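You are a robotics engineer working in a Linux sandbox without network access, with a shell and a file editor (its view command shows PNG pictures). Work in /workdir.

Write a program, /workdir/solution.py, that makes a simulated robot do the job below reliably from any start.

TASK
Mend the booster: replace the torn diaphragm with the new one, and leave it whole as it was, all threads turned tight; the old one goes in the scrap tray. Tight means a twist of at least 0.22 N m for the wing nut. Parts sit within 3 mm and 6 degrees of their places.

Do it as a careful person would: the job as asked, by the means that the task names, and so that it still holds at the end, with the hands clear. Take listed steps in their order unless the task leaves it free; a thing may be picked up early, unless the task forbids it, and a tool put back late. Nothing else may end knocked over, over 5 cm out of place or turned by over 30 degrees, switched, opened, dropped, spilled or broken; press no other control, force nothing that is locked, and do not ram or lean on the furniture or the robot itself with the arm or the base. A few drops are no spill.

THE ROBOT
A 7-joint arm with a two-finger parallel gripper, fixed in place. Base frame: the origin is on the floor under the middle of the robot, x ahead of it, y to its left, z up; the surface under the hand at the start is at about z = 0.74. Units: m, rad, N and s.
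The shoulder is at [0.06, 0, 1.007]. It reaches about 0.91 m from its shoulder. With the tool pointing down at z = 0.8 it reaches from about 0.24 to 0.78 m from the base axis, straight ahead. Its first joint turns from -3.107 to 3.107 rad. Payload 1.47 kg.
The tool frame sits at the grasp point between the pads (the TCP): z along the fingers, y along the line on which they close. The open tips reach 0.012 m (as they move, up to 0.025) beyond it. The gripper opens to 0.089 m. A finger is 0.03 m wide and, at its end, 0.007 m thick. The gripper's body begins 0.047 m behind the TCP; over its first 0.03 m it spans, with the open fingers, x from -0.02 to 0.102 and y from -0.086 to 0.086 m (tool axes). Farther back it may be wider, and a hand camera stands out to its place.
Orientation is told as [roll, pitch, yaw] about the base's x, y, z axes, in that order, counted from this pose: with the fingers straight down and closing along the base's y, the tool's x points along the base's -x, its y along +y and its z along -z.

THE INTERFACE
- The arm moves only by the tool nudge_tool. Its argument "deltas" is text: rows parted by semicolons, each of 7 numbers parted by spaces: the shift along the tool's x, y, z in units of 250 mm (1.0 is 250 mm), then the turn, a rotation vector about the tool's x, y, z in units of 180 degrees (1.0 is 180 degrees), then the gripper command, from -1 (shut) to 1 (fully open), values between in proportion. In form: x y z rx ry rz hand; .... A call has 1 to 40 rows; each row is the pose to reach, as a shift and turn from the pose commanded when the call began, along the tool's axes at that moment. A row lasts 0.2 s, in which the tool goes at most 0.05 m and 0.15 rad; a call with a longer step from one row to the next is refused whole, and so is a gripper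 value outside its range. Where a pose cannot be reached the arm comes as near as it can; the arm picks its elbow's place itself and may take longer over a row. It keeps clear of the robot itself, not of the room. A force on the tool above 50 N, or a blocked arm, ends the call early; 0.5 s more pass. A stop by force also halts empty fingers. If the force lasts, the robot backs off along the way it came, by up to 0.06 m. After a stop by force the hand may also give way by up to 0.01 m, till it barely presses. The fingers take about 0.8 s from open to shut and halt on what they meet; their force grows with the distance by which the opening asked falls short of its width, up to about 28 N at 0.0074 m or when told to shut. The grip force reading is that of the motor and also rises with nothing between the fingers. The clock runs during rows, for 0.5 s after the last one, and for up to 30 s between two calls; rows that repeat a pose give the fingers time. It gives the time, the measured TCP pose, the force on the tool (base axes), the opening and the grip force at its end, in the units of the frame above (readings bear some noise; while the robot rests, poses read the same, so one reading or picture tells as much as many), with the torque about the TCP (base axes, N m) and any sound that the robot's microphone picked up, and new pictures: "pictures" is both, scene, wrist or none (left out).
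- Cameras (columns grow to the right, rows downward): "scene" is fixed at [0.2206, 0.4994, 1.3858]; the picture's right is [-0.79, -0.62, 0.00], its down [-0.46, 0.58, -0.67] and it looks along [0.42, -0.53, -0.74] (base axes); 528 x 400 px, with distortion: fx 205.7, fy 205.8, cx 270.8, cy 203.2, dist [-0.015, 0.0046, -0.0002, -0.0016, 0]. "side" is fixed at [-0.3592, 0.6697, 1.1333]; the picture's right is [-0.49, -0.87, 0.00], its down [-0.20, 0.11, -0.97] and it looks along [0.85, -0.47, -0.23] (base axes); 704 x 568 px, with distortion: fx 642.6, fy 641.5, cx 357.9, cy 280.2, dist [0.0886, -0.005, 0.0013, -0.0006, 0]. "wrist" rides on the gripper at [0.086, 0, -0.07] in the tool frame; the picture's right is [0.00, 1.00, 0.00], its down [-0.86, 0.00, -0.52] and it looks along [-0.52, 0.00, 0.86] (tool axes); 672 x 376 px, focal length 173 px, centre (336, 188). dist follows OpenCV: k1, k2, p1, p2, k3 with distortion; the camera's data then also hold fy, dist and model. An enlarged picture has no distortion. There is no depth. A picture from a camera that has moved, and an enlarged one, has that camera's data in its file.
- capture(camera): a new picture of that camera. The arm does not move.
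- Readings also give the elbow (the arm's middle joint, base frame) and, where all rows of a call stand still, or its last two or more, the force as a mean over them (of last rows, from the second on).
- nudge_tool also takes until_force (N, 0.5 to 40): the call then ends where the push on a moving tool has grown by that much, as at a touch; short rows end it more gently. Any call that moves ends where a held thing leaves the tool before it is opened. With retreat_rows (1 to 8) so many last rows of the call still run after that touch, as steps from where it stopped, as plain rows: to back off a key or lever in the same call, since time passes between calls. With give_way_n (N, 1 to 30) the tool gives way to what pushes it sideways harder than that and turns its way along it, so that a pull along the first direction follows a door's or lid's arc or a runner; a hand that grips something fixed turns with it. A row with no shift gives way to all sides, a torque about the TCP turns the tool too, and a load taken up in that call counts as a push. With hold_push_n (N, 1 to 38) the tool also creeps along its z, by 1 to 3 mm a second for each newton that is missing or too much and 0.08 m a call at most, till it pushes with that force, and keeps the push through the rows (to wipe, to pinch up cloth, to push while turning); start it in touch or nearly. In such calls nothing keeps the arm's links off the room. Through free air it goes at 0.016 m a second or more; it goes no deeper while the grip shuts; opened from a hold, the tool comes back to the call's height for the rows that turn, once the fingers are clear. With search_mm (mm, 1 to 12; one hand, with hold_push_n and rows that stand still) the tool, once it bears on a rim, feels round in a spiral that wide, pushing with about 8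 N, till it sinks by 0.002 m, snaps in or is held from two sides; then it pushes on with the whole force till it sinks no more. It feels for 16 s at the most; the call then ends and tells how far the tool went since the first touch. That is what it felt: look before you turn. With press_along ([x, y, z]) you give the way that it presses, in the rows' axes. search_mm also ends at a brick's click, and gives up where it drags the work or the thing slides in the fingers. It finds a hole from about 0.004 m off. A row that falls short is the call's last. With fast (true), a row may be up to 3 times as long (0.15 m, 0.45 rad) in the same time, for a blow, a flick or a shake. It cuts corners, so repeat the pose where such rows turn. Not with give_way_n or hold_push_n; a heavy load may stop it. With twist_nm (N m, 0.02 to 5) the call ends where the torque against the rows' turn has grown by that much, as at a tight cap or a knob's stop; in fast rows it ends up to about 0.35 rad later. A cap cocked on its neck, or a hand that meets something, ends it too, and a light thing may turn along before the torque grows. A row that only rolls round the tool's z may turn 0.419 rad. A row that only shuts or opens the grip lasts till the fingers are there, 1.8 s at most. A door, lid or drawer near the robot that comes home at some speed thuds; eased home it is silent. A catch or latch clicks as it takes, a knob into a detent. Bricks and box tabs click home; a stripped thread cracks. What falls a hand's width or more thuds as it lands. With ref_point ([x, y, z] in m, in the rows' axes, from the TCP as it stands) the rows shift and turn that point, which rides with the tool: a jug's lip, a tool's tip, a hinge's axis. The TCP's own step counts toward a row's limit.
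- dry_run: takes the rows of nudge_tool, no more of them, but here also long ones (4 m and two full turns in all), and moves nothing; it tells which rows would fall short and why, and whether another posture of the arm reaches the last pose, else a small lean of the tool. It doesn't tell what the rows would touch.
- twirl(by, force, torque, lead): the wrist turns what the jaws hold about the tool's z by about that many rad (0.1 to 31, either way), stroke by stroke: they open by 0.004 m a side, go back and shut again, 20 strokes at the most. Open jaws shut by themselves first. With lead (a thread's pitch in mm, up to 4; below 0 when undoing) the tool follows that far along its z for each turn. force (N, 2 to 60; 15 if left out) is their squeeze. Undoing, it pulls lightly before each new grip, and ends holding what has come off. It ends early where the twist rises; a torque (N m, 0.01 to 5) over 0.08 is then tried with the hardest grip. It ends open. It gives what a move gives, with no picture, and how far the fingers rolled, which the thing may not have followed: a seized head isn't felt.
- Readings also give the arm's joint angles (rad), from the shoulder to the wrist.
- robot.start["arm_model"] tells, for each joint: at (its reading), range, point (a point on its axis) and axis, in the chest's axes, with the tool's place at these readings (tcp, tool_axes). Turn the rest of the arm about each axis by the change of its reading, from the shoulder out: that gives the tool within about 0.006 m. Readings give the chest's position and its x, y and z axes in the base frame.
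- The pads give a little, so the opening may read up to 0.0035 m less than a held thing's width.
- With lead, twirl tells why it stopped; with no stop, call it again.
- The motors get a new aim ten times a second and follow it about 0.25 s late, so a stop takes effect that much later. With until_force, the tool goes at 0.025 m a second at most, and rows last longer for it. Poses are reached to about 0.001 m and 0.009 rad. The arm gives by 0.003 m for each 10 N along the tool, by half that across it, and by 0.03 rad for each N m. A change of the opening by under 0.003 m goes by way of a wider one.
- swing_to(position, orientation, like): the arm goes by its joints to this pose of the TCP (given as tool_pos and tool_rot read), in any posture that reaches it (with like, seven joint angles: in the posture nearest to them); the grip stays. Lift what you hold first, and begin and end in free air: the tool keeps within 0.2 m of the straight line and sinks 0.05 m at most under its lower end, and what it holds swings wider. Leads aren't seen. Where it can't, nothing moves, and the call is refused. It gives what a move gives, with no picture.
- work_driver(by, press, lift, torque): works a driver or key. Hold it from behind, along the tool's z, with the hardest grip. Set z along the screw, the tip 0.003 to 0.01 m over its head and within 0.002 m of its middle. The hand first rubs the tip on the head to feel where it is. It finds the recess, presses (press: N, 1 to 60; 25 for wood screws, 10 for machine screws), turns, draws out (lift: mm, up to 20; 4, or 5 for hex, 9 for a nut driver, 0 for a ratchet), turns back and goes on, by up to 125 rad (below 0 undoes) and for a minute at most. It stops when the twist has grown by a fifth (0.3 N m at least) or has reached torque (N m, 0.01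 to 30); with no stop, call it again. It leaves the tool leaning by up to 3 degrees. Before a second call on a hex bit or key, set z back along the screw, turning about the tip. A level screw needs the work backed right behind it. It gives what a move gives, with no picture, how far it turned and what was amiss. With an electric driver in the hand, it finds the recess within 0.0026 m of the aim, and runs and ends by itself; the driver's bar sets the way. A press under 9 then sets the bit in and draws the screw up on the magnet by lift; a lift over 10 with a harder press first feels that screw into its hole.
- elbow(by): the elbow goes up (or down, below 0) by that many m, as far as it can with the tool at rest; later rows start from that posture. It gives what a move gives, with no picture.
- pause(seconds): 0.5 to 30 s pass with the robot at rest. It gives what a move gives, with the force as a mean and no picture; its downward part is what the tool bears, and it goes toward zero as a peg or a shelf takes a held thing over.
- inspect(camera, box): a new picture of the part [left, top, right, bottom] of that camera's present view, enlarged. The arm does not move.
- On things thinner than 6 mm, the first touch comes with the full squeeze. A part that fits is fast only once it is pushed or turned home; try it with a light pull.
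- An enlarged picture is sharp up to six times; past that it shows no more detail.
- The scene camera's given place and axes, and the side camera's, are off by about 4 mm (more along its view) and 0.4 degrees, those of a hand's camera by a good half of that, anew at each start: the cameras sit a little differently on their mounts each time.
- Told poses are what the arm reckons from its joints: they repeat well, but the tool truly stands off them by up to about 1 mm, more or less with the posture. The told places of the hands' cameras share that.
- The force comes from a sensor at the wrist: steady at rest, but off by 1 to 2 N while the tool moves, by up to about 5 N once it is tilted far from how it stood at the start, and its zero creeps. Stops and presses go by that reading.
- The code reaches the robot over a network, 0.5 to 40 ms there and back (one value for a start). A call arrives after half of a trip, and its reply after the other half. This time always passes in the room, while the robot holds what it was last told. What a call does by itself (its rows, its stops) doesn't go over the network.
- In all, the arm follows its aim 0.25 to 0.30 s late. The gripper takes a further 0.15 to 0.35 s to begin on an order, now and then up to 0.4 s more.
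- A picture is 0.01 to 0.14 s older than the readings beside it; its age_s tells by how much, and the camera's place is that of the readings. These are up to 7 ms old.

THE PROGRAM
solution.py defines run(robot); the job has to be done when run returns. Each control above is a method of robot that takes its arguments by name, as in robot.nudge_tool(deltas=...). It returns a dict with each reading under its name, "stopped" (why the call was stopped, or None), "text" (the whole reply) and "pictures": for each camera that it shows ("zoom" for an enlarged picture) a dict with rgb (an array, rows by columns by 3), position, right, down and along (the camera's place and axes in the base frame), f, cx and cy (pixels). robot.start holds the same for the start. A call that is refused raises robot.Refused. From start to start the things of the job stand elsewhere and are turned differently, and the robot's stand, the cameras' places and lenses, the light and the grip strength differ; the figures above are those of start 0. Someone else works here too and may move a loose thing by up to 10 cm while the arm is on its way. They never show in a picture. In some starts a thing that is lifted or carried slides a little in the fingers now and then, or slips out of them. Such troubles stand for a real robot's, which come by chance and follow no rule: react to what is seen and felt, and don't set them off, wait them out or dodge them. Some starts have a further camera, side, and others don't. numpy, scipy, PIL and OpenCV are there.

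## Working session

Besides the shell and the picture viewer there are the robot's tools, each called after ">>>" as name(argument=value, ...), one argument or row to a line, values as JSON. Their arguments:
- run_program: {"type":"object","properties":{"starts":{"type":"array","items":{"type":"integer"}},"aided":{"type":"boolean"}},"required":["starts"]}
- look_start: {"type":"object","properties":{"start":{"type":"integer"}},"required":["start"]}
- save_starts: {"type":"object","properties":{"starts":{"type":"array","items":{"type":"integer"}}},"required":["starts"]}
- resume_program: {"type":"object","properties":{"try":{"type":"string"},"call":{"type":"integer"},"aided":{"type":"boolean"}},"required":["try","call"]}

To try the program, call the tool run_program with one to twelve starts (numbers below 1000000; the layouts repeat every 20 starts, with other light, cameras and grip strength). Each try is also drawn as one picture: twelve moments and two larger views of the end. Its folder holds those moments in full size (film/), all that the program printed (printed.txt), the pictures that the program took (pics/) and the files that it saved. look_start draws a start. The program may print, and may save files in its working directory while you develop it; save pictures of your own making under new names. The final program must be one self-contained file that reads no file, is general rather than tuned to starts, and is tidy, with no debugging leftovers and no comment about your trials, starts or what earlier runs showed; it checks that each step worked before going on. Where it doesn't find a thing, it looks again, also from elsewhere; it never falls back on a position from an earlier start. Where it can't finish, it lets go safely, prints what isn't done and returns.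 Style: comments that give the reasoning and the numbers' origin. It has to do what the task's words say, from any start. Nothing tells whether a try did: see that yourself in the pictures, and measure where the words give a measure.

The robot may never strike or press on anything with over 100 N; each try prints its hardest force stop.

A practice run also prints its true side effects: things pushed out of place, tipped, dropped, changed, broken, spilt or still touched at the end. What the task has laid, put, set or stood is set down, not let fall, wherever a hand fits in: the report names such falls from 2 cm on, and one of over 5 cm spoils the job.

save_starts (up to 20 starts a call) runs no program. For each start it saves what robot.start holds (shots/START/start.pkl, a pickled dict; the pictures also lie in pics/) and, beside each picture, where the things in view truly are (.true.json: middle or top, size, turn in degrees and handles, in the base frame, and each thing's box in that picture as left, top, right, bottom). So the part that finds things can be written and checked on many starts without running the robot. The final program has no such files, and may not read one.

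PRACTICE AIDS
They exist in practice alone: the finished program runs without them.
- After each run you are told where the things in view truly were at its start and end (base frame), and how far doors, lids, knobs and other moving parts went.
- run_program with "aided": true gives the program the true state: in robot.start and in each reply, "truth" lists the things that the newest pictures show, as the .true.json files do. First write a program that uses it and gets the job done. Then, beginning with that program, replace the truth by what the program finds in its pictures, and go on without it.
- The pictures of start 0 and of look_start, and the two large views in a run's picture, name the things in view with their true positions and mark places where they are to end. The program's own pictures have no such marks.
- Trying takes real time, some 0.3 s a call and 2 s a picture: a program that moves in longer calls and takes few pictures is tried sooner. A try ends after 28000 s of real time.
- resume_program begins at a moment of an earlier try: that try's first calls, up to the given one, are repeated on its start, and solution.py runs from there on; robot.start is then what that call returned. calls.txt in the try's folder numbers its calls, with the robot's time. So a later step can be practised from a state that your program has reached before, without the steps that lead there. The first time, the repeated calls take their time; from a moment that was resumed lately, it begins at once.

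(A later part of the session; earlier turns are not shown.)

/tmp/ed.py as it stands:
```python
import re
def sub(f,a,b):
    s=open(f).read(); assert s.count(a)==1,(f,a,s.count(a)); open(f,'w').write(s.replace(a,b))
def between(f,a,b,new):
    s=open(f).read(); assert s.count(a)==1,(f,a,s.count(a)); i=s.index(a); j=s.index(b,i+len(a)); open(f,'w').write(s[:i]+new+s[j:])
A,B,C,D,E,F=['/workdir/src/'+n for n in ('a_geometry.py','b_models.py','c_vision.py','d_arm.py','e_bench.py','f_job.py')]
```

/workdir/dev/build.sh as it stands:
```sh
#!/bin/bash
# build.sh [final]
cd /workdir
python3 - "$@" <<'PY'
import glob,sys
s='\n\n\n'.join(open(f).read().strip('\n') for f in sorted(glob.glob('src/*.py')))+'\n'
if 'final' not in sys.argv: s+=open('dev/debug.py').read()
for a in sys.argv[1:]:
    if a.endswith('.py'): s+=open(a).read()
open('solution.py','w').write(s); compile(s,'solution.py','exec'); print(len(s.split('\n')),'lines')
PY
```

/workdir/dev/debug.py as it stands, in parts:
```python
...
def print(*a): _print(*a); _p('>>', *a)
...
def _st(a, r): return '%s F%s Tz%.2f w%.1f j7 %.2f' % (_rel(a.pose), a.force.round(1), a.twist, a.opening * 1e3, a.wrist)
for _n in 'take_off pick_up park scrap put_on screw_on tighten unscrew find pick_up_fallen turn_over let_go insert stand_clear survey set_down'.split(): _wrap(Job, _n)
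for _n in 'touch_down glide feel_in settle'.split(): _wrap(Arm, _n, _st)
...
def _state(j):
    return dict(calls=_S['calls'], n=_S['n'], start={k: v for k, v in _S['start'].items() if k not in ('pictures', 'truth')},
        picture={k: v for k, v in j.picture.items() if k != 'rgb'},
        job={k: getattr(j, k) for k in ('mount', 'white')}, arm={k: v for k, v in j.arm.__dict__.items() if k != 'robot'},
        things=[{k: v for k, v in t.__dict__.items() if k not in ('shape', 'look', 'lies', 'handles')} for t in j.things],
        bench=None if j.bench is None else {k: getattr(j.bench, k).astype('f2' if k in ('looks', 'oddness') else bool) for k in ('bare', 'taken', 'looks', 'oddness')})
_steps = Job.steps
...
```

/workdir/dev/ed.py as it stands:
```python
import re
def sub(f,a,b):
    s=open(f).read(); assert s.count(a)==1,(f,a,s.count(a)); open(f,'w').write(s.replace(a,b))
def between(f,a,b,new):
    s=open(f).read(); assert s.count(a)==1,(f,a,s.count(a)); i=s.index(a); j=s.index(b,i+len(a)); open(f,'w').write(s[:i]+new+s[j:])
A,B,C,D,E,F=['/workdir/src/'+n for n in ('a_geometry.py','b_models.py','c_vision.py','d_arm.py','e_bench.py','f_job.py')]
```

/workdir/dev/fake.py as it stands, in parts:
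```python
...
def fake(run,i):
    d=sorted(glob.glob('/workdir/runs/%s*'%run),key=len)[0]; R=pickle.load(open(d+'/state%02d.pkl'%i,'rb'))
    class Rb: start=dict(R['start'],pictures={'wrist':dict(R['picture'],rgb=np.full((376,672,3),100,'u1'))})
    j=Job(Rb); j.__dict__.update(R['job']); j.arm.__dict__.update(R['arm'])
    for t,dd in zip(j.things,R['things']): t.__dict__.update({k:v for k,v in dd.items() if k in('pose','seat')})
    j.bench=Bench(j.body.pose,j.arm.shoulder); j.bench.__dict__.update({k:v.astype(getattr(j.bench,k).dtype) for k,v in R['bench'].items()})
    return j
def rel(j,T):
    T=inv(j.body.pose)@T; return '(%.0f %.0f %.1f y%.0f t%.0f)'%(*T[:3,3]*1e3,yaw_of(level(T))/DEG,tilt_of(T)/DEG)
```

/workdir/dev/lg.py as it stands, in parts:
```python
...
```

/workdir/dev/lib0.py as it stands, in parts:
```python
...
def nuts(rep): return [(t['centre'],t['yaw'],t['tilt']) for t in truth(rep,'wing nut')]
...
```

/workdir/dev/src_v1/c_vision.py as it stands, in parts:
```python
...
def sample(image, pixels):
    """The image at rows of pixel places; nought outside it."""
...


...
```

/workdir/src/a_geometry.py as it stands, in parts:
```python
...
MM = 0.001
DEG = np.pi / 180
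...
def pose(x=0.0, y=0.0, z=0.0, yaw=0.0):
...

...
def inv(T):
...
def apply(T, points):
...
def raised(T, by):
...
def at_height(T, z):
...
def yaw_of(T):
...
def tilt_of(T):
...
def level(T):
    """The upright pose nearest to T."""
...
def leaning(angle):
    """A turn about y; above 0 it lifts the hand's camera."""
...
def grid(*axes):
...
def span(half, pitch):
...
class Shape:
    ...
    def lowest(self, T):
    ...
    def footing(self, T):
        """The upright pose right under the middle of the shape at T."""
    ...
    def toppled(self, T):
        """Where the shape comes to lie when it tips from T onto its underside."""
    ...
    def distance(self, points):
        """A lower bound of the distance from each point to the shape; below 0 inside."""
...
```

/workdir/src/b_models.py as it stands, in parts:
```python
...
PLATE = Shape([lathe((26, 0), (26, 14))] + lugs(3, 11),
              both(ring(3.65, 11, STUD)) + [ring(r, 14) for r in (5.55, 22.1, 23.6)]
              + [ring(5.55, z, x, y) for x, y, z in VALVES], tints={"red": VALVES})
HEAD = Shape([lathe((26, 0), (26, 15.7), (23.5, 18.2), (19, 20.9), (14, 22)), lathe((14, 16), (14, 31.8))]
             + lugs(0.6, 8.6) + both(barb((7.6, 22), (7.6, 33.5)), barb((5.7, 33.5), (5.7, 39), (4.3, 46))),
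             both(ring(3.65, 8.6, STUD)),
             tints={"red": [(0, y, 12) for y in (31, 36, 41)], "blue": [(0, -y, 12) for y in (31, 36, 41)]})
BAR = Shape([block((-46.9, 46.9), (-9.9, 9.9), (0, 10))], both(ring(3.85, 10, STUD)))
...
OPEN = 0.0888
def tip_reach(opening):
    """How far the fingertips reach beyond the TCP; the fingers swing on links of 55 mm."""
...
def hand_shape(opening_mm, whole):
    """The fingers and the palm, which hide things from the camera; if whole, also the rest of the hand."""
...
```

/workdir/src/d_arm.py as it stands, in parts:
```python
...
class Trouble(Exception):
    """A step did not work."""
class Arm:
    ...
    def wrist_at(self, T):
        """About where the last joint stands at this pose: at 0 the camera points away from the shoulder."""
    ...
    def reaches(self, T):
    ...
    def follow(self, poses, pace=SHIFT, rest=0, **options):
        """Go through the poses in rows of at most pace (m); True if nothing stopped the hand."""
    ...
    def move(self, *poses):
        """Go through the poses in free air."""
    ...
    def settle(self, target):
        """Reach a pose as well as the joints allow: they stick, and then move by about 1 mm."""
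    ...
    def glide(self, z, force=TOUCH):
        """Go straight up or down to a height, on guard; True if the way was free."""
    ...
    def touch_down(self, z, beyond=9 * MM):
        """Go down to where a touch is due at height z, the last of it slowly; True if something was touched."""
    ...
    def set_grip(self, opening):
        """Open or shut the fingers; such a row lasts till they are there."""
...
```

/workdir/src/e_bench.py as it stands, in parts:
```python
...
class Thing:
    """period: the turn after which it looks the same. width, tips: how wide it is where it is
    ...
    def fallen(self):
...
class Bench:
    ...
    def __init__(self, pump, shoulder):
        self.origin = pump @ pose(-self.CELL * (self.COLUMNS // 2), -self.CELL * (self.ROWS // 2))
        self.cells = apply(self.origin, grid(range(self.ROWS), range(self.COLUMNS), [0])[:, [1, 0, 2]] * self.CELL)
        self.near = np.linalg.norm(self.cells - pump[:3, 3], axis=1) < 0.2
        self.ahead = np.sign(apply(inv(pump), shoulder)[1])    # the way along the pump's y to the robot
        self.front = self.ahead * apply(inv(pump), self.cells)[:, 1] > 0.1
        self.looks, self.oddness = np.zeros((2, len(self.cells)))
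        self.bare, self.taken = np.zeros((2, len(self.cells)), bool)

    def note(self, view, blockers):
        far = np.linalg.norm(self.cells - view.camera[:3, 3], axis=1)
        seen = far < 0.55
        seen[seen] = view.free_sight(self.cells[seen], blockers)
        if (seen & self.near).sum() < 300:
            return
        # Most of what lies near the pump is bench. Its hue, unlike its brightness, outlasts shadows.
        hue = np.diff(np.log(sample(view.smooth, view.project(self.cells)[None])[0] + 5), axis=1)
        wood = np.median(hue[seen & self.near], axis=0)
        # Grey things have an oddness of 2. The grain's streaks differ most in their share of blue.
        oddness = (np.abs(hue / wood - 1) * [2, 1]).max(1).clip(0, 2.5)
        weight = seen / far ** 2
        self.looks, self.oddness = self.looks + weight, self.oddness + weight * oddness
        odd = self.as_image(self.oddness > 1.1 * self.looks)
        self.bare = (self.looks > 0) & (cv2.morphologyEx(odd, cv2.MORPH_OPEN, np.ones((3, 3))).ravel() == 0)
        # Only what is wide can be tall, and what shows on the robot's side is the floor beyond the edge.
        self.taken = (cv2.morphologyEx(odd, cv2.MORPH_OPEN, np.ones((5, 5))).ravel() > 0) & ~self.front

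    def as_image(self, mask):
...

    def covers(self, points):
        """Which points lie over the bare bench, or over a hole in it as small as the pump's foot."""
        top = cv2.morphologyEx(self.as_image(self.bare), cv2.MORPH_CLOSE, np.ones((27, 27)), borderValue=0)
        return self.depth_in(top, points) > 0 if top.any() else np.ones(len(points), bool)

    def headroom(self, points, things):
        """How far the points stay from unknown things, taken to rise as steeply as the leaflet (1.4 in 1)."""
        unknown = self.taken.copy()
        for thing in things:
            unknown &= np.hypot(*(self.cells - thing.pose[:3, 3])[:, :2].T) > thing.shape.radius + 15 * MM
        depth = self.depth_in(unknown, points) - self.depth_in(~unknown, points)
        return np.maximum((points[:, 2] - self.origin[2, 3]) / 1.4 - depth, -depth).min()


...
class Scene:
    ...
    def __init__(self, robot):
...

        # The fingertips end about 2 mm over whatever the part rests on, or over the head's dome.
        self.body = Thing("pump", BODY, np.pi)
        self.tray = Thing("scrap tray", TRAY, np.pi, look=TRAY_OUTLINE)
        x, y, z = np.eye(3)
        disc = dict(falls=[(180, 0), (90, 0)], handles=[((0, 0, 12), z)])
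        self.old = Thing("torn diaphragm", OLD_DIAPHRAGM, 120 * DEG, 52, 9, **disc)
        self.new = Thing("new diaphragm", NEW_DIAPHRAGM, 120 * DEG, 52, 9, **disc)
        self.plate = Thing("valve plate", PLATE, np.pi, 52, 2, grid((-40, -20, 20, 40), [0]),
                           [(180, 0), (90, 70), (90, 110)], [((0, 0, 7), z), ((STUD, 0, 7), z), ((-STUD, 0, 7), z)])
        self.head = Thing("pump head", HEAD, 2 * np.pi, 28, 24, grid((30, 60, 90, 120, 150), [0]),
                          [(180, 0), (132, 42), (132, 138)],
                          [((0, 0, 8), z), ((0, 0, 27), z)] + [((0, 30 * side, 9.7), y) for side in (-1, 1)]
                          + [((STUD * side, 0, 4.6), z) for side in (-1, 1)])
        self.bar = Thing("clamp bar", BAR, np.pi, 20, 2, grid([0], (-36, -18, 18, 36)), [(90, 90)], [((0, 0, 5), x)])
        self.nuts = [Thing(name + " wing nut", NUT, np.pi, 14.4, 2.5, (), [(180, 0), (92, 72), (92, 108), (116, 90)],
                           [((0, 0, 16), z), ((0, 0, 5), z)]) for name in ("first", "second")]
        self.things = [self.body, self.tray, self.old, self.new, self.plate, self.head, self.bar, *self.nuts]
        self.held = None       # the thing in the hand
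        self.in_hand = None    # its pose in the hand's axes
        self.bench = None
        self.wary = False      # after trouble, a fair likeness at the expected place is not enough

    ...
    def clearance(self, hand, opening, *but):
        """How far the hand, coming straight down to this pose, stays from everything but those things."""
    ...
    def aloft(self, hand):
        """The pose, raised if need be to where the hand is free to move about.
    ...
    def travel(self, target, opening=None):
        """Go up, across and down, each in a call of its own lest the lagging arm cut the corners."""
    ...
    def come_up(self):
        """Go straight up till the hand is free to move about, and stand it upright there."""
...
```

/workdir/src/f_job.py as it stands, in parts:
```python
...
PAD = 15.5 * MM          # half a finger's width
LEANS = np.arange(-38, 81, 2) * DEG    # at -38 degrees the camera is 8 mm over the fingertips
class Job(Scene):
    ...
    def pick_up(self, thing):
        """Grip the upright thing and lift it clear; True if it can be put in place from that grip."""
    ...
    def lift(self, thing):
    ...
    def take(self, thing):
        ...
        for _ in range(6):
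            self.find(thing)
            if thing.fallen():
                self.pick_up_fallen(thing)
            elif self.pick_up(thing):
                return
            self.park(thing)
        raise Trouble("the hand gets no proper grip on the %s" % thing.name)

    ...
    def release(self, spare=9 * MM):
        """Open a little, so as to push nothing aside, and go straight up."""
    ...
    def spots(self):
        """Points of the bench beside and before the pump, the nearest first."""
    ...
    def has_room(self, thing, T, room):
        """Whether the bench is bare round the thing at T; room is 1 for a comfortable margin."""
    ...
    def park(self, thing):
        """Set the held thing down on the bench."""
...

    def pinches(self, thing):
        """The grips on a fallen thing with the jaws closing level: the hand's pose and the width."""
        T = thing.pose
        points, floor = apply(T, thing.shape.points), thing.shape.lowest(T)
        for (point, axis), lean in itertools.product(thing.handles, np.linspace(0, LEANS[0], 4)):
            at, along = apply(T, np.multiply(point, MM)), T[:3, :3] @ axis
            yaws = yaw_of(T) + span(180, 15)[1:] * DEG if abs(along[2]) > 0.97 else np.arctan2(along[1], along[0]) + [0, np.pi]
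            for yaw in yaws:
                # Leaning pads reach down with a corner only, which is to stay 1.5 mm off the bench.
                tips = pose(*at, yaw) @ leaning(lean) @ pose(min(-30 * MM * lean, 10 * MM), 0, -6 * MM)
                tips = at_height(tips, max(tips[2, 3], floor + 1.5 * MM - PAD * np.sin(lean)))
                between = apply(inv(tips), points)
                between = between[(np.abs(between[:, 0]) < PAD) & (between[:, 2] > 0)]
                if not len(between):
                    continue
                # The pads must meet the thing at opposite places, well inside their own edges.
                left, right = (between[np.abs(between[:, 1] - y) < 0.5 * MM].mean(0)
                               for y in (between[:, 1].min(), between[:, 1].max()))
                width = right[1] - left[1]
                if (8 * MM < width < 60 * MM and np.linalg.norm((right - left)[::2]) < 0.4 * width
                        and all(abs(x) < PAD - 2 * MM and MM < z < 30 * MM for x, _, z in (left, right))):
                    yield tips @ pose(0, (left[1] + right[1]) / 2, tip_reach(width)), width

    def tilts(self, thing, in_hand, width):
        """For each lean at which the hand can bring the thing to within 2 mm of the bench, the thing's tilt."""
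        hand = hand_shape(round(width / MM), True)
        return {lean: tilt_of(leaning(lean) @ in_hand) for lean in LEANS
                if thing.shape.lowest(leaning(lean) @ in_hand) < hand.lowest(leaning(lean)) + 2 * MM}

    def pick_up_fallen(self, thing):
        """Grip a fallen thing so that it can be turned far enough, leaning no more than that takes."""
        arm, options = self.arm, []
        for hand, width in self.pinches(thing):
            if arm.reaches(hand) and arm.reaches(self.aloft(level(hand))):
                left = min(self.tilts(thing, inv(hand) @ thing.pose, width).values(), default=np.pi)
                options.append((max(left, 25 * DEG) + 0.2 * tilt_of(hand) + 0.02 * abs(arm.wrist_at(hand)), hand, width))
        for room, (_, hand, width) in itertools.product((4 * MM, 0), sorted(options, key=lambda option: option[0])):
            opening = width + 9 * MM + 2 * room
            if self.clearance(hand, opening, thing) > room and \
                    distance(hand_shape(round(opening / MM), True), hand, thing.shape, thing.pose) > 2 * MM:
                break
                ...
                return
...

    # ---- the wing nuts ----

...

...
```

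```bash
cd /workdir; export OMP_NUM_THREADS=1; cat > /tmp/e3.py <<'E'
exec(open('/workdir/dev/ed.py').read())
between(E,'''        self.plate = Thing("valve''','''        self.nuts = [Thing''','''        self.plate = Thing("valve plate", PLATE, np.pi, 52, 2, grid((-40, -20, 20, 40), [0]),
                           [(180, 0), (90, 70), (90, 110)], [((0, 0, 7), z)])
        self.head = Thing("pump head", HEAD, 2 * np.pi, 28, 24, grid((30, 60, 90, 120, 150), [0]),
                          [(180, 0), (132, 42), (132, 138)], [((0, 37, 9.7), y), ((0, -37, 9.7), y), ((0, 0, 27), z)])
        self.bar = Thing("clamp bar", BAR, np.pi, 20, 2, grid([0], (-36, -18, 18, 36)), [(90, 90)])
''')
between(F,'''    def pinches(self''','''    # ---- the wing nuts''','''    def pinches(self, thing):
        """The grips on a fallen thing with the jaws closing level: the hand's pose and the width."""
        T = thing.pose
        points, floor = apply(T, thing.shape.points), thing.shape.lowest(T)
        for (point, axis), lean, x in itertools.product(thing.handles, np.linspace(0, LEANS[0], 4), span(10, 5) * MM):
            at, along = apply(T, np.multiply(point, MM)), T[:3, :3] @ axis
            yaws = yaw_of(T) + span(180, 15)[1:] * DEG if abs(along[2]) > 0.97 else np.arctan2(along[1], along[0]) + [0, np.pi]
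            for yaw in yaws:
                # Leaning pads reach down with a corner only, which is to stay 1.5 mm off the bench.
                tips = pose(*at, yaw) @ leaning(lean) @ pose(x, 0, -7 * MM)
                tips = at_height(tips, max(tips[2, 3], floor + 1.5 * MM - PAD * np.sin(lean)))
                # The pads must meet the thing at opposite places, the same if their edges are 1.5 mm off.
                inside = apply(inv(tips), points)
                depth = np.minimum(PAD - np.abs(inside[:, 0]), inside[:, 2])
                sure, maybe = inside[depth > 1.5 * MM], inside[depth > -1.5 * MM]
                if len(sure) and np.ptp(maybe[:, 1]) < np.ptp(sure[:, 1]) + 1.5 * MM:
                    left, right = (sure[np.abs(sure[:, 1] - y) < 0.5 * MM].mean(0) for y in (sure[:, 1].min(), sure[:, 1].max()))
                    width = right[1] - left[1]
                    if 8 * MM < width < 60 * MM and np.linalg.norm((right - left)[::2]) < 0.4 * width:
                        yield tips @ pose(0, (left[1] + right[1]) / 2, tip_reach(width)), width

    def best_lean(self, thing, in_hand, width):
        """The lean at which the hand sets the thing down most nearly upright, and the tilt that is then left."""
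        up = np.c_[-np.sin(LEANS), 0 * LEANS, np.cos(LEANS)]
        low, hand = ((points @ up.T).min(0) for points in (apply(in_hand, thing.shape.corners),
                                                           hand_shape(round(width / MM), True).corners))
        tilts = np.where(low < hand + 2 * MM, np.arccos(np.clip(up @ in_hand[:3, 2], -1, 1)), np.pi)
        return LEANS[tilts.argmin()], tilts.min()

    def pick_up_fallen(self, thing):
        """Grip a fallen thing so that it can be turned far enough, leaning no more than that takes."""
        arm, options = self.arm, []
        for hand, width in self.pinches(thing):
            if arm.reaches(hand) and arm.reaches(self.aloft(level(hand))):
                left = self.best_lean(thing, inv(hand) @ thing.pose, width)[1]
                options.append((max(left, 30 * DEG) + 0.2 * tilt_of(hand) + 0.02 * abs(arm.wrist_at(hand)), hand, width))
        for _, hand, width in sorted(options, key=lambda option: option[0]):
            opening = width + 12 * MM
            if min(self.clearance(hand, opening, thing),
                   distance(hand_shape(round(opening / MM), True), hand, thing.shape, thing.pose)) > 2 * MM:
                break
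        else:
            return False
        self.travel(self.aloft(level(hand)), opening)
        arm.move(self.aloft(hand))
        arm.settle(raised(hand, 30 * MM))
        if not arm.glide(hand[2, 3]):
            raise Trouble("the fingers met something beside the fallen %s" % thing.name)
        arm.set_grip(0)
        if arm.opening < 5 * MM:
            raise Trouble("the fingers missed the fallen %s" % thing.name)
        self.lift(thing)
        self.come_up()
        return True

    def turning_places(self, thing):
        """Poses at which the leaning hand has room to set the held thing down, and where it would then tip to."""
        arm, lean = self.arm, leaning(self.best_lean(thing, self.in_hand, self.arm.load)[0])
        height = -min(thing.shape.lowest(lean @ self.in_hand), hand_shape(round(arm.load / MM), True).lowest(lean) - 2.5 * MM)
        for room, spot, yaw in itertools.product((1, 0.4), self.spots(), span(180, 15)[1:] * DEG + yaw_of(self.body.pose)):
            hand = raised(pose(*spot, yaw) @ lean, height)
            # The wrist is to stay over the bench, and not to lean toward the shoulder, which would bring it low.
            if (arm.reaches(hand) and (apply(hand, [0, 0, arm.wrist_up]) - arm.shoulder) @ hand[:3, 2] > -0.03
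                    and arm.reaches(self.aloft(level(hand))) and self.bench.covers(apply(hand, [[0, 0, 0.3]]))[0]):
                lands = at_height(thing.shape.toppled(hand @ self.in_hand), spot[2])
                if (all(self.has_room(thing, T, room) for T in (lands, hand @ self.in_hand))
                        and all(self.clearance(T, OPEN) > 12 * MM * room for T in (hand, level(hand)))):
                    yield hand, lands

    def turn_over(self, thing):
        """Set down a thing that was gripped as it fell, as nearly upright as the hand can lean."""
        arm = self.arm
        for hand, lands in itertools.islice(self.turning_places(thing), 1):
            self.travel(self.aloft(level(hand)))
            arm.move(self.aloft(hand))
            arm.settle(raised(hand, 20 * MM))
            arm.touch_down(hand[2, 3], beyond=MM)
            if arm.pose[2, 3] < hand[2, 3] + 8 * MM:
                self.release(20 * MM)
                thing.pose = lands
                return
            self.come_up()
        raise Trouble("the hand has no room to turn the %s over" % thing.name)

    def push_over(self, thing):
        """Tip a thing that stands on its edge with the shut fingers, onto its underside if there is room."""
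        arm, foot = self.arm, thing.shape.footing(thing.pose)
        height = apply(thing.pose, thing.shape.corners)[:, 2].max() - foot[2, 3]
        back = np.ptp(thing.shape.corners[:, 2]) / 2 + PAD + 5 * MM
        for way, turn in grid((0, np.pi), np.arange(4) * np.pi / 2):
            line = foot @ pose(z=0.7 * height + tip_reach(0), yaw=np.arctan2(*thing.pose[1::-1, 2]) + way)
            start, end = (line @ pose(x, yaw=turn) for x in (back, -0.2 * height))
            if all(arm.reaches(T) and self.clearance(T, 0, thing) > 2 * MM for T in (start, end)):
                self.travel(self.aloft(start), 0.0)
                if arm.glide(start[2, 3]) and not arm.follow([end], pace=3 * MM, until_force=arm.TOUCH):
                    arm.aim = arm.pose
                self.come_up()
                return
        raise Trouble("the hand has no room to tip the %s over" % thing.name)

''')
between(F,'''            if thing.fallen():
                self.pick_up_fallen''','''        raise Trouble("the hand gets no proper''','''            if not thing.fallen():
                if self.pick_up(thing):
                    return
                self.park(thing)
            elif self.pick_up_fallen(thing):
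                self.turn_over(thing)
            elif abs(tilt_of(thing.pose) - np.pi / 2) < 20 * DEG and thing not in self.nuts:
                self.push_over(thing)
            else:
                break
''')
sub(E,'''        self.bare, self.taken = np.zeros((2, len(self.cells)), bool)
''','''        self.bare, self.taken = np.zeros((2, len(self.cells)), bool)
        self.top = np.ones(len(self.cells), bool)
''')
sub(E,'''        # Only what is wide can be tall''','''        # Holes in the bare wood as small as the pump's foot belong to the bench's top.
        self.top = cv2.morphologyEx(self.as_image(self.bare), cv2.MORPH_CLOSE, np.ones((27, 27))).ravel() > 0
        # Only what is wide can be tall''')
between(E,'''    def covers(self''','''    def headroom''','''    def covers(self, points):
        return sample(self.as_image(self.top), apply(inv(self.origin), points)[None, :, :2] / self.CELL)[0] > 0

''')
s=open('/workdir/dev/debug.py').read()
s=s.replace("pick_up_fallen turn_over","pick_up_fallen turn_over push_over").replace("('bare', 'taken', 'looks', 'oddness')})","('bare', 'taken', 'top', 'looks', 'oddness')})")
open('/workdir/dev/debug.py','w').write(s)
s=open('/workdir/dev/fake.py').read()
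s=s.replace("    return j\n","    j.bench.top=cv2.morphologyEx(j.bench.as_image(j.bench.bare), cv2.MORPH_CLOSE, np.ones((27, 27))).ravel() > 0\n    return j\n")
open('/workdir/dev/fake.py','w').write(s)
E
python3 /tmp/e3.py; dev/build.sh
cat > dev/p1.py <<'E'
exec(open('/workdir/dev/fake.py').read())
j=fake(sys.argv[1],7)
print([(t.name,rel(j,t.pose)) for t in j.things]); print('shoulder',apply(inv(j.body.pose),j.arm.shoulder))
cv2.imwrite('v/a.png',cv2.resize((j.bench.as_image(j.bench.bare)*127+j.bench.as_image(j.bench.top)*127)[::-1],None,fx=4,fy=4,interpolation=0))
for t in (j.new,j.plate,j.head,j.bar,j.nuts[0]):
    keep=t.pose
    for lie in t.lies[1:]:
        t.pose=keep@lie.pose; t0=time.time(); opts=[]
        for hand,w in j.pinches(t):
            ih=inv(hand)@t.pose; b,left=j.best_lean(t,ih,w); op=w+12*MM
            opts.append((max(left,30*DEG)+0.2*tilt_of(hand),tilt_of(hand)/DEG,b/DEG,left/DEG,w*1e3,hand,ih))
        opts.sort(key=lambda o:o[0])
        print(t.name,'lie %.0f'%(tilt_of(lie.pose)/DEG),len(opts),'%.1fs'%(time.time()-t0))
        for o in opts[:4]:
            hand=o[5]; op=o[4]*MM+12*MM
            print('    lean %.0f -> %.0f left %.0f w %.1f self %.1f room %.1f reach %s'%(*o[1:5],distance(hand_shape(round(op/MM),True),hand,t.shape,t.pose)*1e3,j.clearance(hand,op,t)*1e3,j.arm.reaches(hand)), apply(inv(o[6]),[0,0,-tip_reach(o[4]*MM)])*1e3)
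        if opts:
            o=opts[0]; j.held=t; j.in_hand=o[6]; j.arm.load=o[4]*MM; t0=time.time()
            r=next(j.turning_places(t),None); print('    place',r and (rel(j,r[0]),rel(j,r[1])),'%.1fs'%(time.time()-t0)); j.held=None
    t.pose=keep
E
python3 dev/p1.py 015_start21
```

```text
1741 lines
[('pump', '(-0 -0 0.0 y-0 t0)'), ('scrap tray', '(240 11 0.0 y-0 t0)'), ('torn diaphragm', '(240 10 4.0 y-137 t0)'), ('new diaphragm', '(121 -67 0.0 y46 t0)'), ('valve plate', '(-219 19 0.0 y0 t0)'), ('pump head', '(-160 -81 0.0 y-0 t0)'), ('clamp bar', '(40 -140 0.0 y-0 t0)'), ('first wing nut', '(-60 -101 0.0 y1 t0)'), ('second wing nut', '(-120 -0 0.0 y-0 t0)')]
shoulder [ 0.044  -0.5728  0.2662]
new diaphragm lie 180 480 0.2s
    lean 38 -> 74 left 68 w 50.2 self 5.0 room 8.6 reach False [ 3.4488 -0.9241  6.9572]
    lean 38 -> 74 left 68 w 50.2 self 5.0 room 12.8 reach False [ 3.0921 -1.7852  6.9572]
    lean 38 -> 74 left 68 w 50.2 self 5.0 room 14.0 reach False [ 2.5247 -2.5247  6.9572]
    lean 38 -> 74 left 68 w 50.2 self 5.0 room 13.7 reach False [ 1.7852 -3.0921  6.9572]
    place ('(160 -140 34.3 y-0 t74)', '(154 -140 0.0 y15 t0)') 2.5s
new diaphragm lie 90 40 0.0s
    lean 0 -> 74 left 16 w 51.7 self 6.0 room 15.7 reach True [-7.  0. 22.]
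    lean 0 -> 70 left 20 w 51.7 self 6.0 room 15.7 reach True [-7.  0. 17.]
    lean 0 -> 68 left 22 w 51.7 self 6.0 room 15.7 reach True [-7.  0. 12.]
    lean 13 -> 72 left 5 w 51.7 self 6.0 room 9.8 reach True [-9.0224  0.     20.2217]
    place ('(160 -140 34.3 y-0 t74)', '(152 -140 0.0 y-0 t0)') 2.4s
valve plate lie 180 244 0.1s
    lean 38 -> 80 left 62 w 51.5 self 5.3 room 34.9 reach False [3.0921 1.7852 2.9572]
    lean 38 -> 80 left 62 w 51.5 self 5.5 room 23.6 reach False [3.5705 0.     2.9572]
    lean 38 -> 80 left 62 w 51.7 self 6.0 room 28.6 reach False [-0.3696 -0.      2.9572]
    lean 38 -> 80 left 62 w 51.7 self 6.0 room 29.8 reach False [-4.3096 -0.      2.9572]
    place ('(-220 -0 43.8 y-135 t80)', '(-218 2 0.0 y-165 t0)') 2.2s
valve plate lie 90 0 0.0s
valve plate lie 90 0 0.0s
pump head lie 180 18 0.1s
    lean 38 -> 80 left 62 w 14.8 self 3.6 room 6.5 reach False [-0.     40.5705 20.7572]
    lean 38 -> 80 left 62 w 14.8 self 3.6 room 46.6 reach False [ -0.     -40.5705  20.7572]
    lean 25 -> 80 left 75 w 14.9 self 4.0 room 10.5 reach True [ 0.     43.0432 20.3057]
    lean 25 -> 80 left 75 w 14.9 self 4.0 room 47.5 reach False [  0.     -43.0432  20.3057]
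    place ('(-160 -100 88.0 y-0 t80)', '(-166 -100 0.0 y-90 t0)') 3.2s
pump head lie 132 15 0.0s
    lean 38 -> 80 left 49 w 14.9 self 2.8 room 26.3 reach False [-7.5793 34.2934 18.8776]
    lean 38 -> 80 left 49 w 14.9 self 2.8 room 26.8 reach False [-4.6321 32.4057 15.3068]
    lean 38 -> 80 left 49 w 14.9 self 2.8 room 27.5 reach False [-1.685  30.518  11.7359]
    lean 38 -> 80 left 49 w 14.9 self 2.8 room 30.1 reach False [ 1.2622 28.6304  8.1651]
    place ('(-120 -140 64.4 y-0 t80)', '(-157 -124 0.0 y-78 t0)') 3.4s
pump head lie 132 15 0.0s
    lean 38 -> 80 left 49 w 14.9 self 2.8 room 57.0 reach True [ 7.5793 34.2934 18.8776]
    lean 38 -> 80 left 49 w 14.9 self 2.8 room 57.0 reach True [ 4.6321 32.4057 15.3068]
    lean 38 -> 80 left 49 w 14.9 self 2.8 room 57.0 reach True [ 1.685  30.518  11.7359]
    lean 38 -> 80 left 49 w 14.9 self 2.8 room 57.0 reach True [-1.2622 28.6304  8.1651]
    place ('(180 -140 64.4 y180 t80)', '(217 -124 0.0 y78 t0)') 5.1s
clamp bar lie 90 0 0.0s
first wing nut lie 180 348 0.2s
    lean 38 -> 72 left 70 w 14.8 self 6.0 room 18.0 reach True [ 3.4501 -0.9191 10.2572]
    lean 38 -> 72 left 70 w 14.8 self 6.0 room 2.4 reach True [ 3.4501  0.9191 10.2572]
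    lean 38 -> 72 left 70 w 14.8 self 5.9 room 4.3 reach True [ 3.5705 -0.     10.2572]
    lean 38 -> 72 left 70 w 14.8 self 6.0 room 18.0 reach True [ 3.4501 -0.9191 10.2572]
    place ('(240 -140 31.0 y180 t72)', '(255 -140 0.0 y-165 t0)') 8.8s
first wing nut lie 92 25 0.0s
    lean 0 -> 74 left 18 w 34.8 self 4.8 room 8.3 reach True [-1.6876 -5.1964 26.1969]
    lean 0 -> 72 left 20 w 34.8 self 5.9 room 8.2 reach True [-1.7485 -5.3601 21.1999]
    lean 0 -> 70 left 22 w 34.8 self 5.8 room 8.2 reach True [-1.8024 -5.526  16.203 ]
    lean 0 -> 68 left 24 w 34.8 self 5.9 room 8.2 reach True [-1.8131 -5.559  15.2103]
    place ('(240 -140 34.3 y180 t74)', '(250 -140 0.0 y108 t0)') 8.5s
first wing nut lie 92 25 0.0s
    lean 0 -> 74 left 18 w 34.8 self 4.8 room 8.3 reach True [ 1.6876 -5.1964 26.1969]
    lean 0 -> 72 left 20 w 34.8 self 5.9 room 8.3 reach True [ 1.7485 -5.3601 21.1999]
    lean 0 -> 70 left 22 w 34.8 self 5.8 room 8.2 reach True [ 1.8024 -5.526  16.203 ]
    lean 0 -> 68 left 24 w 34.8 self 5.9 room 8.2 reach True [ 1.8131 -5.559  15.2103]
    place ('(240 -140 34.3 y180 t74)', '(250 -140 0.0 y72 t0)') 8.3s
first wing nut lie 116 50 0.0s
    lean 13 -> 70 left 33 w 35.7 self 6.0 room 8.1 reach True [-0.     -0.1231 14.3523]
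    lean 13 -> 70 left 33 w 35.7 self 6.0 room 8.1 reach True [-0.     -0.1802 14.2353]
    lean 38 -> 48 left 30 w 35.1 self 5.5 room 1.0 reach True [0.     2.4554 5.6238]
    lean 25 -> 54 left 37 w 35.5 self 5.5 room 8.5 reach True [0.     0.1618 7.5606]
    place ('(240 -140 27.8 y180 t70)', '(254 -140 0.0 y90 t0)') 8.1s
```

View /workdir/v/a.png

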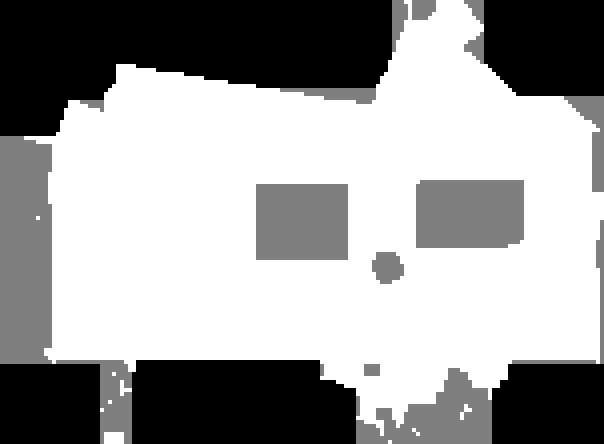

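```bash
cd /workdir; export OMP_NUM_THREADS=1; cat > /tmp/e4.py <<'E'
exec(open('/workdir/dev/ed.py').read())
sub(E,'''        self.top = cv2.morphologyEx(self.as_image(self.bare), cv2.MORPH_CLOSE, np.ones((27, 27))).ravel() > 0
''','''        framed = np.pad(self.as_image(self.bare), 14)
        self.top = cv2.morphologyEx(framed, cv2.MORPH_CLOSE, np.ones((27, 27)))[14:-14, 14:-14].ravel() > 0
''')
between(F,'''                # The pads must meet the thing at opposite''','''    def best_lean''','''                inside = apply(inv(tips), np.vstack([at, points]))
                depth = np.minimum(PAD - np.abs(inside[:, 0]), inside[:, 2])
                # The pads must cover the handle and meet it at opposite places, the same if they are 1.5 mm off.
                sure, maybe = inside[depth > 1.5 * MM], inside[depth > -1.5 * MM]
                if depth[0] > 2.5 * MM and np.ptp(maybe[:, 1]) < np.ptp(sure[:, 1]) + 1.5 * MM:
                    left, right = (sure[np.abs(sure[:, 1] - y) < 0.5 * MM].mean(0) for y in (sure[:, 1].min(), sure[:, 1].max()))
                    width = right[1] - left[1]
                    if 8 * MM < width < 60 * MM and np.linalg.norm((right - left)[::2]) < 0.4 * width:
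                        yield tips @ pose(0, (left[1] + right[1]) / 2, tip_reach(width)), width, depth[0]

''')
sub(F,"the hand's pose and the width.","the hand's pose, the width, and how far\n        inside the pads' edges the handle lies.")
sub(F,"for hand, width in self.pinches(thing):","for hand, width, depth in self.pinches(thing):")
sub(F,'''                options.append((max(left, 30 * DEG) + 0.2 * tilt_of(hand) + 0.02 * abs(arm.wrist_at(hand)), hand, width))
''','''                cost = max(left, 30 * DEG) + 0.2 * tilt_of(hand) + 0.02 * abs(arm.wrist_at(hand)) - depth / MM * DEG
                options.append((cost, hand, width))
''')
s=open('/workdir/dev/fake.py').read()
s=s.replace("cv2.morphologyEx(j.bench.as_image(j.bench.bare), cv2.MORPH_CLOSE, np.ones((27, 27))).ravel()","cv2.morphologyEx(np.pad(j.bench.as_image(j.bench.bare),14), cv2.MORPH_CLOSE, np.ones((27, 27)))[14:-14,14:-14].ravel()")
open('/workdir/dev/fake.py','w').write(s)
s=open('/workdir/dev/p1.py').read()
s=s.replace("for hand,w in j.pinches","for hand,w,dp in j.pinches").replace("+0.2*tilt_of(hand),","+0.2*tilt_of(hand)-dp/MM*DEG,").replace("opts[:4]","opts[:2]")
open('/workdir/dev/p1.py','w').write(s)
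E
python3 /tmp/e4.py; dev/build.sh; python3 dev/p1.py 015_start21;python3 dev/p1.py 015_start5 | grep -v "    lean"
```

```text
1744 lines
[('pump', '(-0 -0 0.0 y-0 t0)'), ('scrap tray', '(240 11 0.0 y-0 t0)'), ('torn diaphragm', '(240 10 4.0 y-137 t0)'), ('new diaphragm', '(121 -67 0.0 y46 t0)'), ('valve plate', '(-219 19 0.0 y0 t0)'), ('pump head', '(-160 -81 0.0 y-0 t0)'), ('clamp bar', '(40 -140 0.0 y-0 t0)'), ('first wing nut', '(-60 -101 0.0 y1 t0)'), ('second wing nut', '(-120 -0 0.0 y-0 t0)')]
shoulder [ 0.044  -0.5728  0.2662]
new diaphragm lie 180 192 0.1s
    lean 38 -> 68 left 74 w 51.7 self 6.0 room 10.6 reach False [-6.0949 10.5566  6.9572]
    lean 38 -> 68 left 74 w 51.7 self 6.0 room -14.8 reach True [  3.1549 -11.7744   6.9572]
    place ('(160 -140 25.2 y-15 t68)', '(162 -141 0.0 y45 t0)') 1.8s
new diaphragm lie 90 40 0.0s
    lean 0 -> 70 left 20 w 51.7 self 6.0 room 15.7 reach True [-7.  0. 17.]
    lean 0 -> 68 left 22 w 51.7 self 6.0 room 15.7 reach True [-7.  0. 12.]
    place ('(160 -140 27.8 y-15 t70)', '(153 -138 0.0 y-15 t0)') 2.0s
valve plate lie 180 110 0.1s
    lean 38 -> 76 left 66 w 51.7 self 6.0 room 29.0 reach False [-11.7744  -3.1549   2.9572]
    lean 38 -> 76 left 66 w 51.7 self 6.0 room 26.8 reach False [-12.1897  -0.       2.9572]
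    place ('(-260 40 37.5 y15 t76)', '(-251 42 0.0 y-0 t0)') 2.8s
valve plate lie 90 0 0.0s
valve plate lie 90 0 0.0s
pump head lie 180 18 0.1s
    lean 38 -> 80 left 62 w 14.8 self 3.6 room 6.5 reach False [-0.     40.5705 20.7572]
    lean 38 -> 80 left 62 w 14.8 self 3.6 room 46.6 reach False [ -0.     -40.5705  20.7572]
    place ('(-160 -100 88.0 y-0 t80)', '(-166 -100 0.0 y-90 t0)') 2.4s
pump head lie 132 14 0.0s
    lean 38 -> 80 left 49 w 14.9 self 2.8 room 26.8 reach False [-4.6321 32.4057 15.3068]
    lean 38 -> 80 left 49 w 14.9 self 2.8 room 27.5 reach False [-1.685  30.518  11.7359]
    place ('(-120 -140 59.5 y-0 t80)', '(-158 -124 0.0 y-78 t0)') 2.8s
pump head lie 132 14 0.0s
    lean 38 -> 80 left 49 w 14.9 self 2.8 room 57.0 reach True [ 4.6321 32.4057 15.3068]
    lean 38 -> 80 left 49 w 14.9 self 2.8 room 57.0 reach True [ 1.685  30.518  11.7359]
    place ('(200 -140 59.5 y180 t80)', '(238 -124 0.0 y78 t0)') 4.9s
clamp bar lie 90 0 0.0s
first wing nut lie 180 212 0.1s
    lean 38 -> 68 left 74 w 14.8 self 5.9 room 0.6 reach True [-4.3096  0.     10.2572]
    lean 38 -> 68 left 74 w 14.8 self 6.0 room 2.1 reach True [ 4.163   1.1147 10.2572]
    place ('(160 -140 26.2 y-15 t68)', '(150 -137 0.0 y-15 t0)') 3.4s
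first wing nut lie 92 24 0.0s
    lean 0 -> 72 left 20 w 34.8 self 5.9 room 8.2 reach True [-1.7485 -5.3601 21.1999]
    lean 0 -> 70 left 22 w 34.8 self 5.8 room 8.2 reach True [-1.8024 -5.526  16.203 ]
    place ('(240 -140 31.0 y180 t72)', '(250 -140 0.0 y108 t0)') 8.0s
first wing nut lie 92 24 0.0s
    lean 0 -> 72 left 20 w 34.8 self 5.9 room 8.3 reach True [ 1.7485 -5.3601 21.1999]
    lean 0 -> 70 left 22 w 34.8 self 5.8 room 8.2 reach True [ 1.8024 -5.526  16.203 ]
    place ('(240 -140 31.0 y180 t72)', '(250 -140 0.0 y72 t0)') 8.3s
first wing nut lie 116 27 0.0s
    lean 0 -> 74 left 42 w 35.6 self 5.9 room 7.9 reach True [-0.      1.8786 26.2098]
    lean 0 -> 70 left 46 w 35.7 self 5.9 room 7.7 reach True [-0.     -1.9078 17.0565]
    place ('(240 -140 34.3 y180 t74)', '(245 -140 0.0 y90 t0)') 6.8s
[('pump', '(0 0 0.0 y0 t0)'), ('scrap tray', '(238 12 0.0 y-0 t0)'), ('torn diaphragm', '(237 11 4.0 y45 t0)'), ('new diaphragm', '(-25 -134 0.0 y3 t0)'), ('valve plate', '(-139 -140 0.0 y180 t0)'), ('pump head', '(161 -120 0.0 y0 t0)'), ('clamp bar', '(-159 -60 0.0 y-180 t0)'), ('first wing nut', '(60 -101 0.0 y180 t0)'), ('second wing nut', '(-121 -0 0.0 y0 t0)')]
shoulder [-0.0585 -0.4725  0.2673]
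new diaphragm lie 180 192 0.1s
    place ('(-220 40 25.2 y45 t68)', '(-219 41 0.0 y15 t0)') 2.6s
new diaphragm lie 90 40 0.0s
    place ('(-240 20 27.8 y30 t70)', '(-247 16 0.0 y30 t0)') 2.7s
valve plate lie 180 110 0.1s
    place ('(-220 20 37.5 y45 t76)', '(-213 27 0.0 y-135 t0)') 2.3s
valve plate lie 90 0 0.0s
valve plate lie 90 0 0.0s
pump head lie 180 18 0.1s
    place ('(140 -140 88.0 y165 t80)', '(145 -141 0.0 y75 t0)') 2.9s
pump head lie 132 14 0.0s
    place ('(-200 40 59.5 y15 t80)', '(-241 45 0.0 y-63 t0)') 4.0s
pump head lie 132 14 0.0s
    place ('(-220 40 59.5 y15 t80)', '(-253 15 0.0 y-87 t0)') 4.3s
clamp bar lie 90 0 0.0s
first wing nut lie 180 212 0.2s
    place ('(-220 40 26.2 y45 t68)', '(-227 33 0.0 y-135 t0)') 4.1s
first wing nut lie 92 24 0.0s
    place ('(-240 20 31.0 y30 t72)', '(-249 15 0.0 y-42 t0)') 5.6s
first wing nut lie 92 24 0.0s
    place ('(-240 20 31.0 y30 t72)', '(-249 15 0.0 y-78 t0)') 4.8s
first wing nut lie 116 27 0.0s
    place ('(-220 40 34.3 y30 t74)', '(-225 37 0.0 y-60 t0)') 3.4s
```

```bash
cd /workdir; export OMP_NUM_THREADS=1; cat > /tmp/e5.py <<'E'
exec(open('/workdir/dev/ed.py').read())
between(F,'''            # The wrist is to stay over the bench''','''                lands = at_height''','''            # The wrist must not lean toward the shoulder, which would bring it low. It is to stay in front
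            # of the pump, and short of the bench's ends, where the forearm meets nothing.
            x, y, _ = apply(inv(self.body.pose) @ hand, [0, 0, 0.3])
            if (self.bench.ahead * y > 0.11 and self.bench.covers(apply(self.body.pose, [[x, self.bench.ahead * 0.12, 0]]))[0]
                    and (apply(hand, [0, 0, arm.wrist_up]) - arm.shoulder) @ hand[:3, 2] > -0.03
                    and arm.reaches(hand) and arm.reaches(self.aloft(level(hand)))):
''')
E
python3 /tmp/e5.py; dev/build.sh; for s in 5 2 9 13 16 17 18 19 20 21 22 23; do python3 dev/p1.py 015_start$s | grep -v "    lean" | grep "place" | awk '{print $2,$3,$5,$6,$NF}' | tr '\n' ' '; echo; done
```

```text
1747 lines
('(280 -120 y-60 t68)', 0.9s ('(280 -120 y-60 t70)', 0.9s ('(-120 -140 y-135 t76)', 0.7s ('(140 -140 y180 t80)', 1.1s ('(120 -120 y180 t80)', 2.8s ('(180 -140 y-45 t80)', 1.3s ('(260 -140 y-60 t68)', 1.2s ('(260 -140 y-60 t72)', 2.2s ('(280 -100 y-60 t72)', 2.0s ('(280 -120 y-60 t74)', 1.3s 
('(-140 -80 y-135 t68)', 2.7s ('(-160 -80 y-135 t70)', 0.7s ('(260 -140 y-60 t76)', 1.1s ('(140 -140 y-165 t80)', 1.5s ('(100 -120 y-165 t80)', 0.8s ('(120 -140 y-165 t80)', 1.0s ('(-0 -140 y180 t68)', 1.2s ('(-20 -120 y-165 t72)', 0.3s ('(-20 -120 y-165 t72)', 0.3s ('(-20 -120 y-165 t74)', 0.3s 
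('(260 -140 y-60 t68)', 0.7s ('(240 -140 y-60 t70)', 0.7s ('(-220 -140 y-120 t76)', 0.6s ('(120 -120 y-180 t80)', 0.7s ('(180 -120 y-180 t80)', 1.3s ('(140 -140 y-30 t80)', 1.0s ('(260 -140 y-60 t68)', 0.8s ('(240 -140 y-60 t72)', 1.0s ('(240 -140 y-60 t72)', 1.0s ('(240 -140 y-60 t74)', 0.8s 
None 2.0s   2.0s ('(20 -140 y180 t70)', 1.6s ('(160 -120 y-30 t76)', 0.8s ('(-140 -140 y0 t80)', 1.3s ('(-120 -140 y0 t80)', 1.0s ('(-100 -120 y-15 t80)', 0.7s ('(-40 -120 y-15 t68)', 3.9s ('(-20 -140 y-150 t72)', 1.3s ('(-20 -140 y-150 t72)', 1.3s ('(-20 -140 y-150 t74)', 1.3s 
('(320 -120 y180 t68)', 4.4s ('(-120 -20 y-135 t70)', 1.8s ('(160 -120 y-15 t76)', 1.0s ('(-160 -140 y-135 t80)', 1.5s ('(320 -120 y-165 t80)', 2.0s ('(320 -120 y180 t80)', 1.3s ('(0 -120 y-135 t68)', 3.6s ('(0 -100 y-135 t72)', 3.3s ('(0 -100 y-135 t72)', 3.5s ('(0 -120 y-135 t74)', 3.9s 
('(-280 -80 y-105 t68)', 1.4s ('(-280 -80 y-105 t70)', 1.5s ('(140 -140 y-135 t76)', 1.4s ('(-160 -120 y-105 t80)', 1.9s ('(-180 -140 y-105 t80)', 1.6s ('(-160 -140 y-120 t80)', 1.1s ('(-20 -140 y-150 t68)', 0.9s ('(-20 -120 y-150 t72)', 0.4s ('(-20 -120 y-150 t72)', 0.4s ('(-20 -120 y-150 t74)', 0.4s 
('(260 -140 y-60 t68)', 0.9s ('(260 -140 y-60 t70)', 0.9s ('(160 -120 y-45 t76)', 1.0s ('(-140 -140 y-15 t80)', 1.7s ('(-120 -140 y0 t80)', 1.3s ('(-100 -120 y-15 t80)', 0.9s ('(-20 -140 y-150 t68)', 1.7s ('(-20 -120 y-150 t72)', 0.5s ('(-20 -120 y-150 t72)', 0.5s ('(-20 -120 y-150 t74)', 0.5s 
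('(-220 -140 y-0 t68)', 0.7s ('(-220 -120 y-0 t70)', 0.7s ('(160 -140 y-45 t76)', 0.7s ('(-240 -140 y-0 t80)', 1.2s ('(280 -100 y-60 t80)', 1.0s ('(-160 -140 y-0 t80)', 2.3s ('(-40 -140 y-15 t68)', 2.7s ('(-20 -120 y-30 t72)', 2.3s ('(-40 -120 y-30 t72)', 2.3s ('(-60 -140 y-30 t74)', 0.7s 
('(-20 -140 y-135 t68)', 1.0s ('(-20 -140 y-165 t70)', 1.3s ('(-20 -120 y-135 t76)', 2.1s ('(140 -140 y-165 t80)', 1.6s ('(100 -120 y-165 t80)', 0.8s ('(140 -140 y-165 t80)', 1.3s ('(-20 -140 y-15 t68)', 2.5s ('(0 -120 y-30 t72)', 0.4s ('(0 -120 y-30 t72)', 0.4s ('(0 -120 y-30 t74)', 0.4s 
('(160 -140 y-30 t68)', 0.6s ('(160 -140 y-30 t70)', 0.7s ('(200 -140 y-45 t76)', 0.9s ('(-140 -140 y-0 t80)', 1.2s ('(-120 -140 y-0 t80)', 0.9s ('(200 -140 y180 t80)', 1.2s ('(160 -140 y-15 t68)', 1.1s ('(180 -140 y-45 t72)', 1.6s ('(160 -140 y-30 t72)', 1.5s ('(180 -140 y-45 t74)', 1.3s 
('(-140 -140 y-135 t68)', 0.9s ('(-140 -80 y-135 t70)', 0.7s ('(-0 -140 y-165 t76)', 1.8s ('(140 -140 y-165 t80)', 1.6s ('(100 -120 y-165 t80)', 0.8s ('(120 -140 y180 t80)', 1.0s ('(-20 -140 y-165 t68)', 1.4s ('(-20 -120 y-165 t72)', 0.4s ('(-20 -120 y-165 t72)', 0.4s ('(-20 -120 y-165 t74)', 0.4s 
('(260 -120 y-60 t68)', 1.0s ('(260 -120 y-60 t70)', 1.0s ('(260 -140 y-60 t76)', 0.9s ('(140 -140 y180 t80)', 0.9s ('(-220 -140 y-15 t80)', 1.2s ('(180 -140 y-45 t80)', 1.2s ('(260 -120 y-60 t68)', 1.2s ('(-220 -140 y-15 t72)', 1.3s ('(-220 -140 y-15 t72)', 0.8s ('(-220 -140 y-15 t74)', 0.9s 
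```

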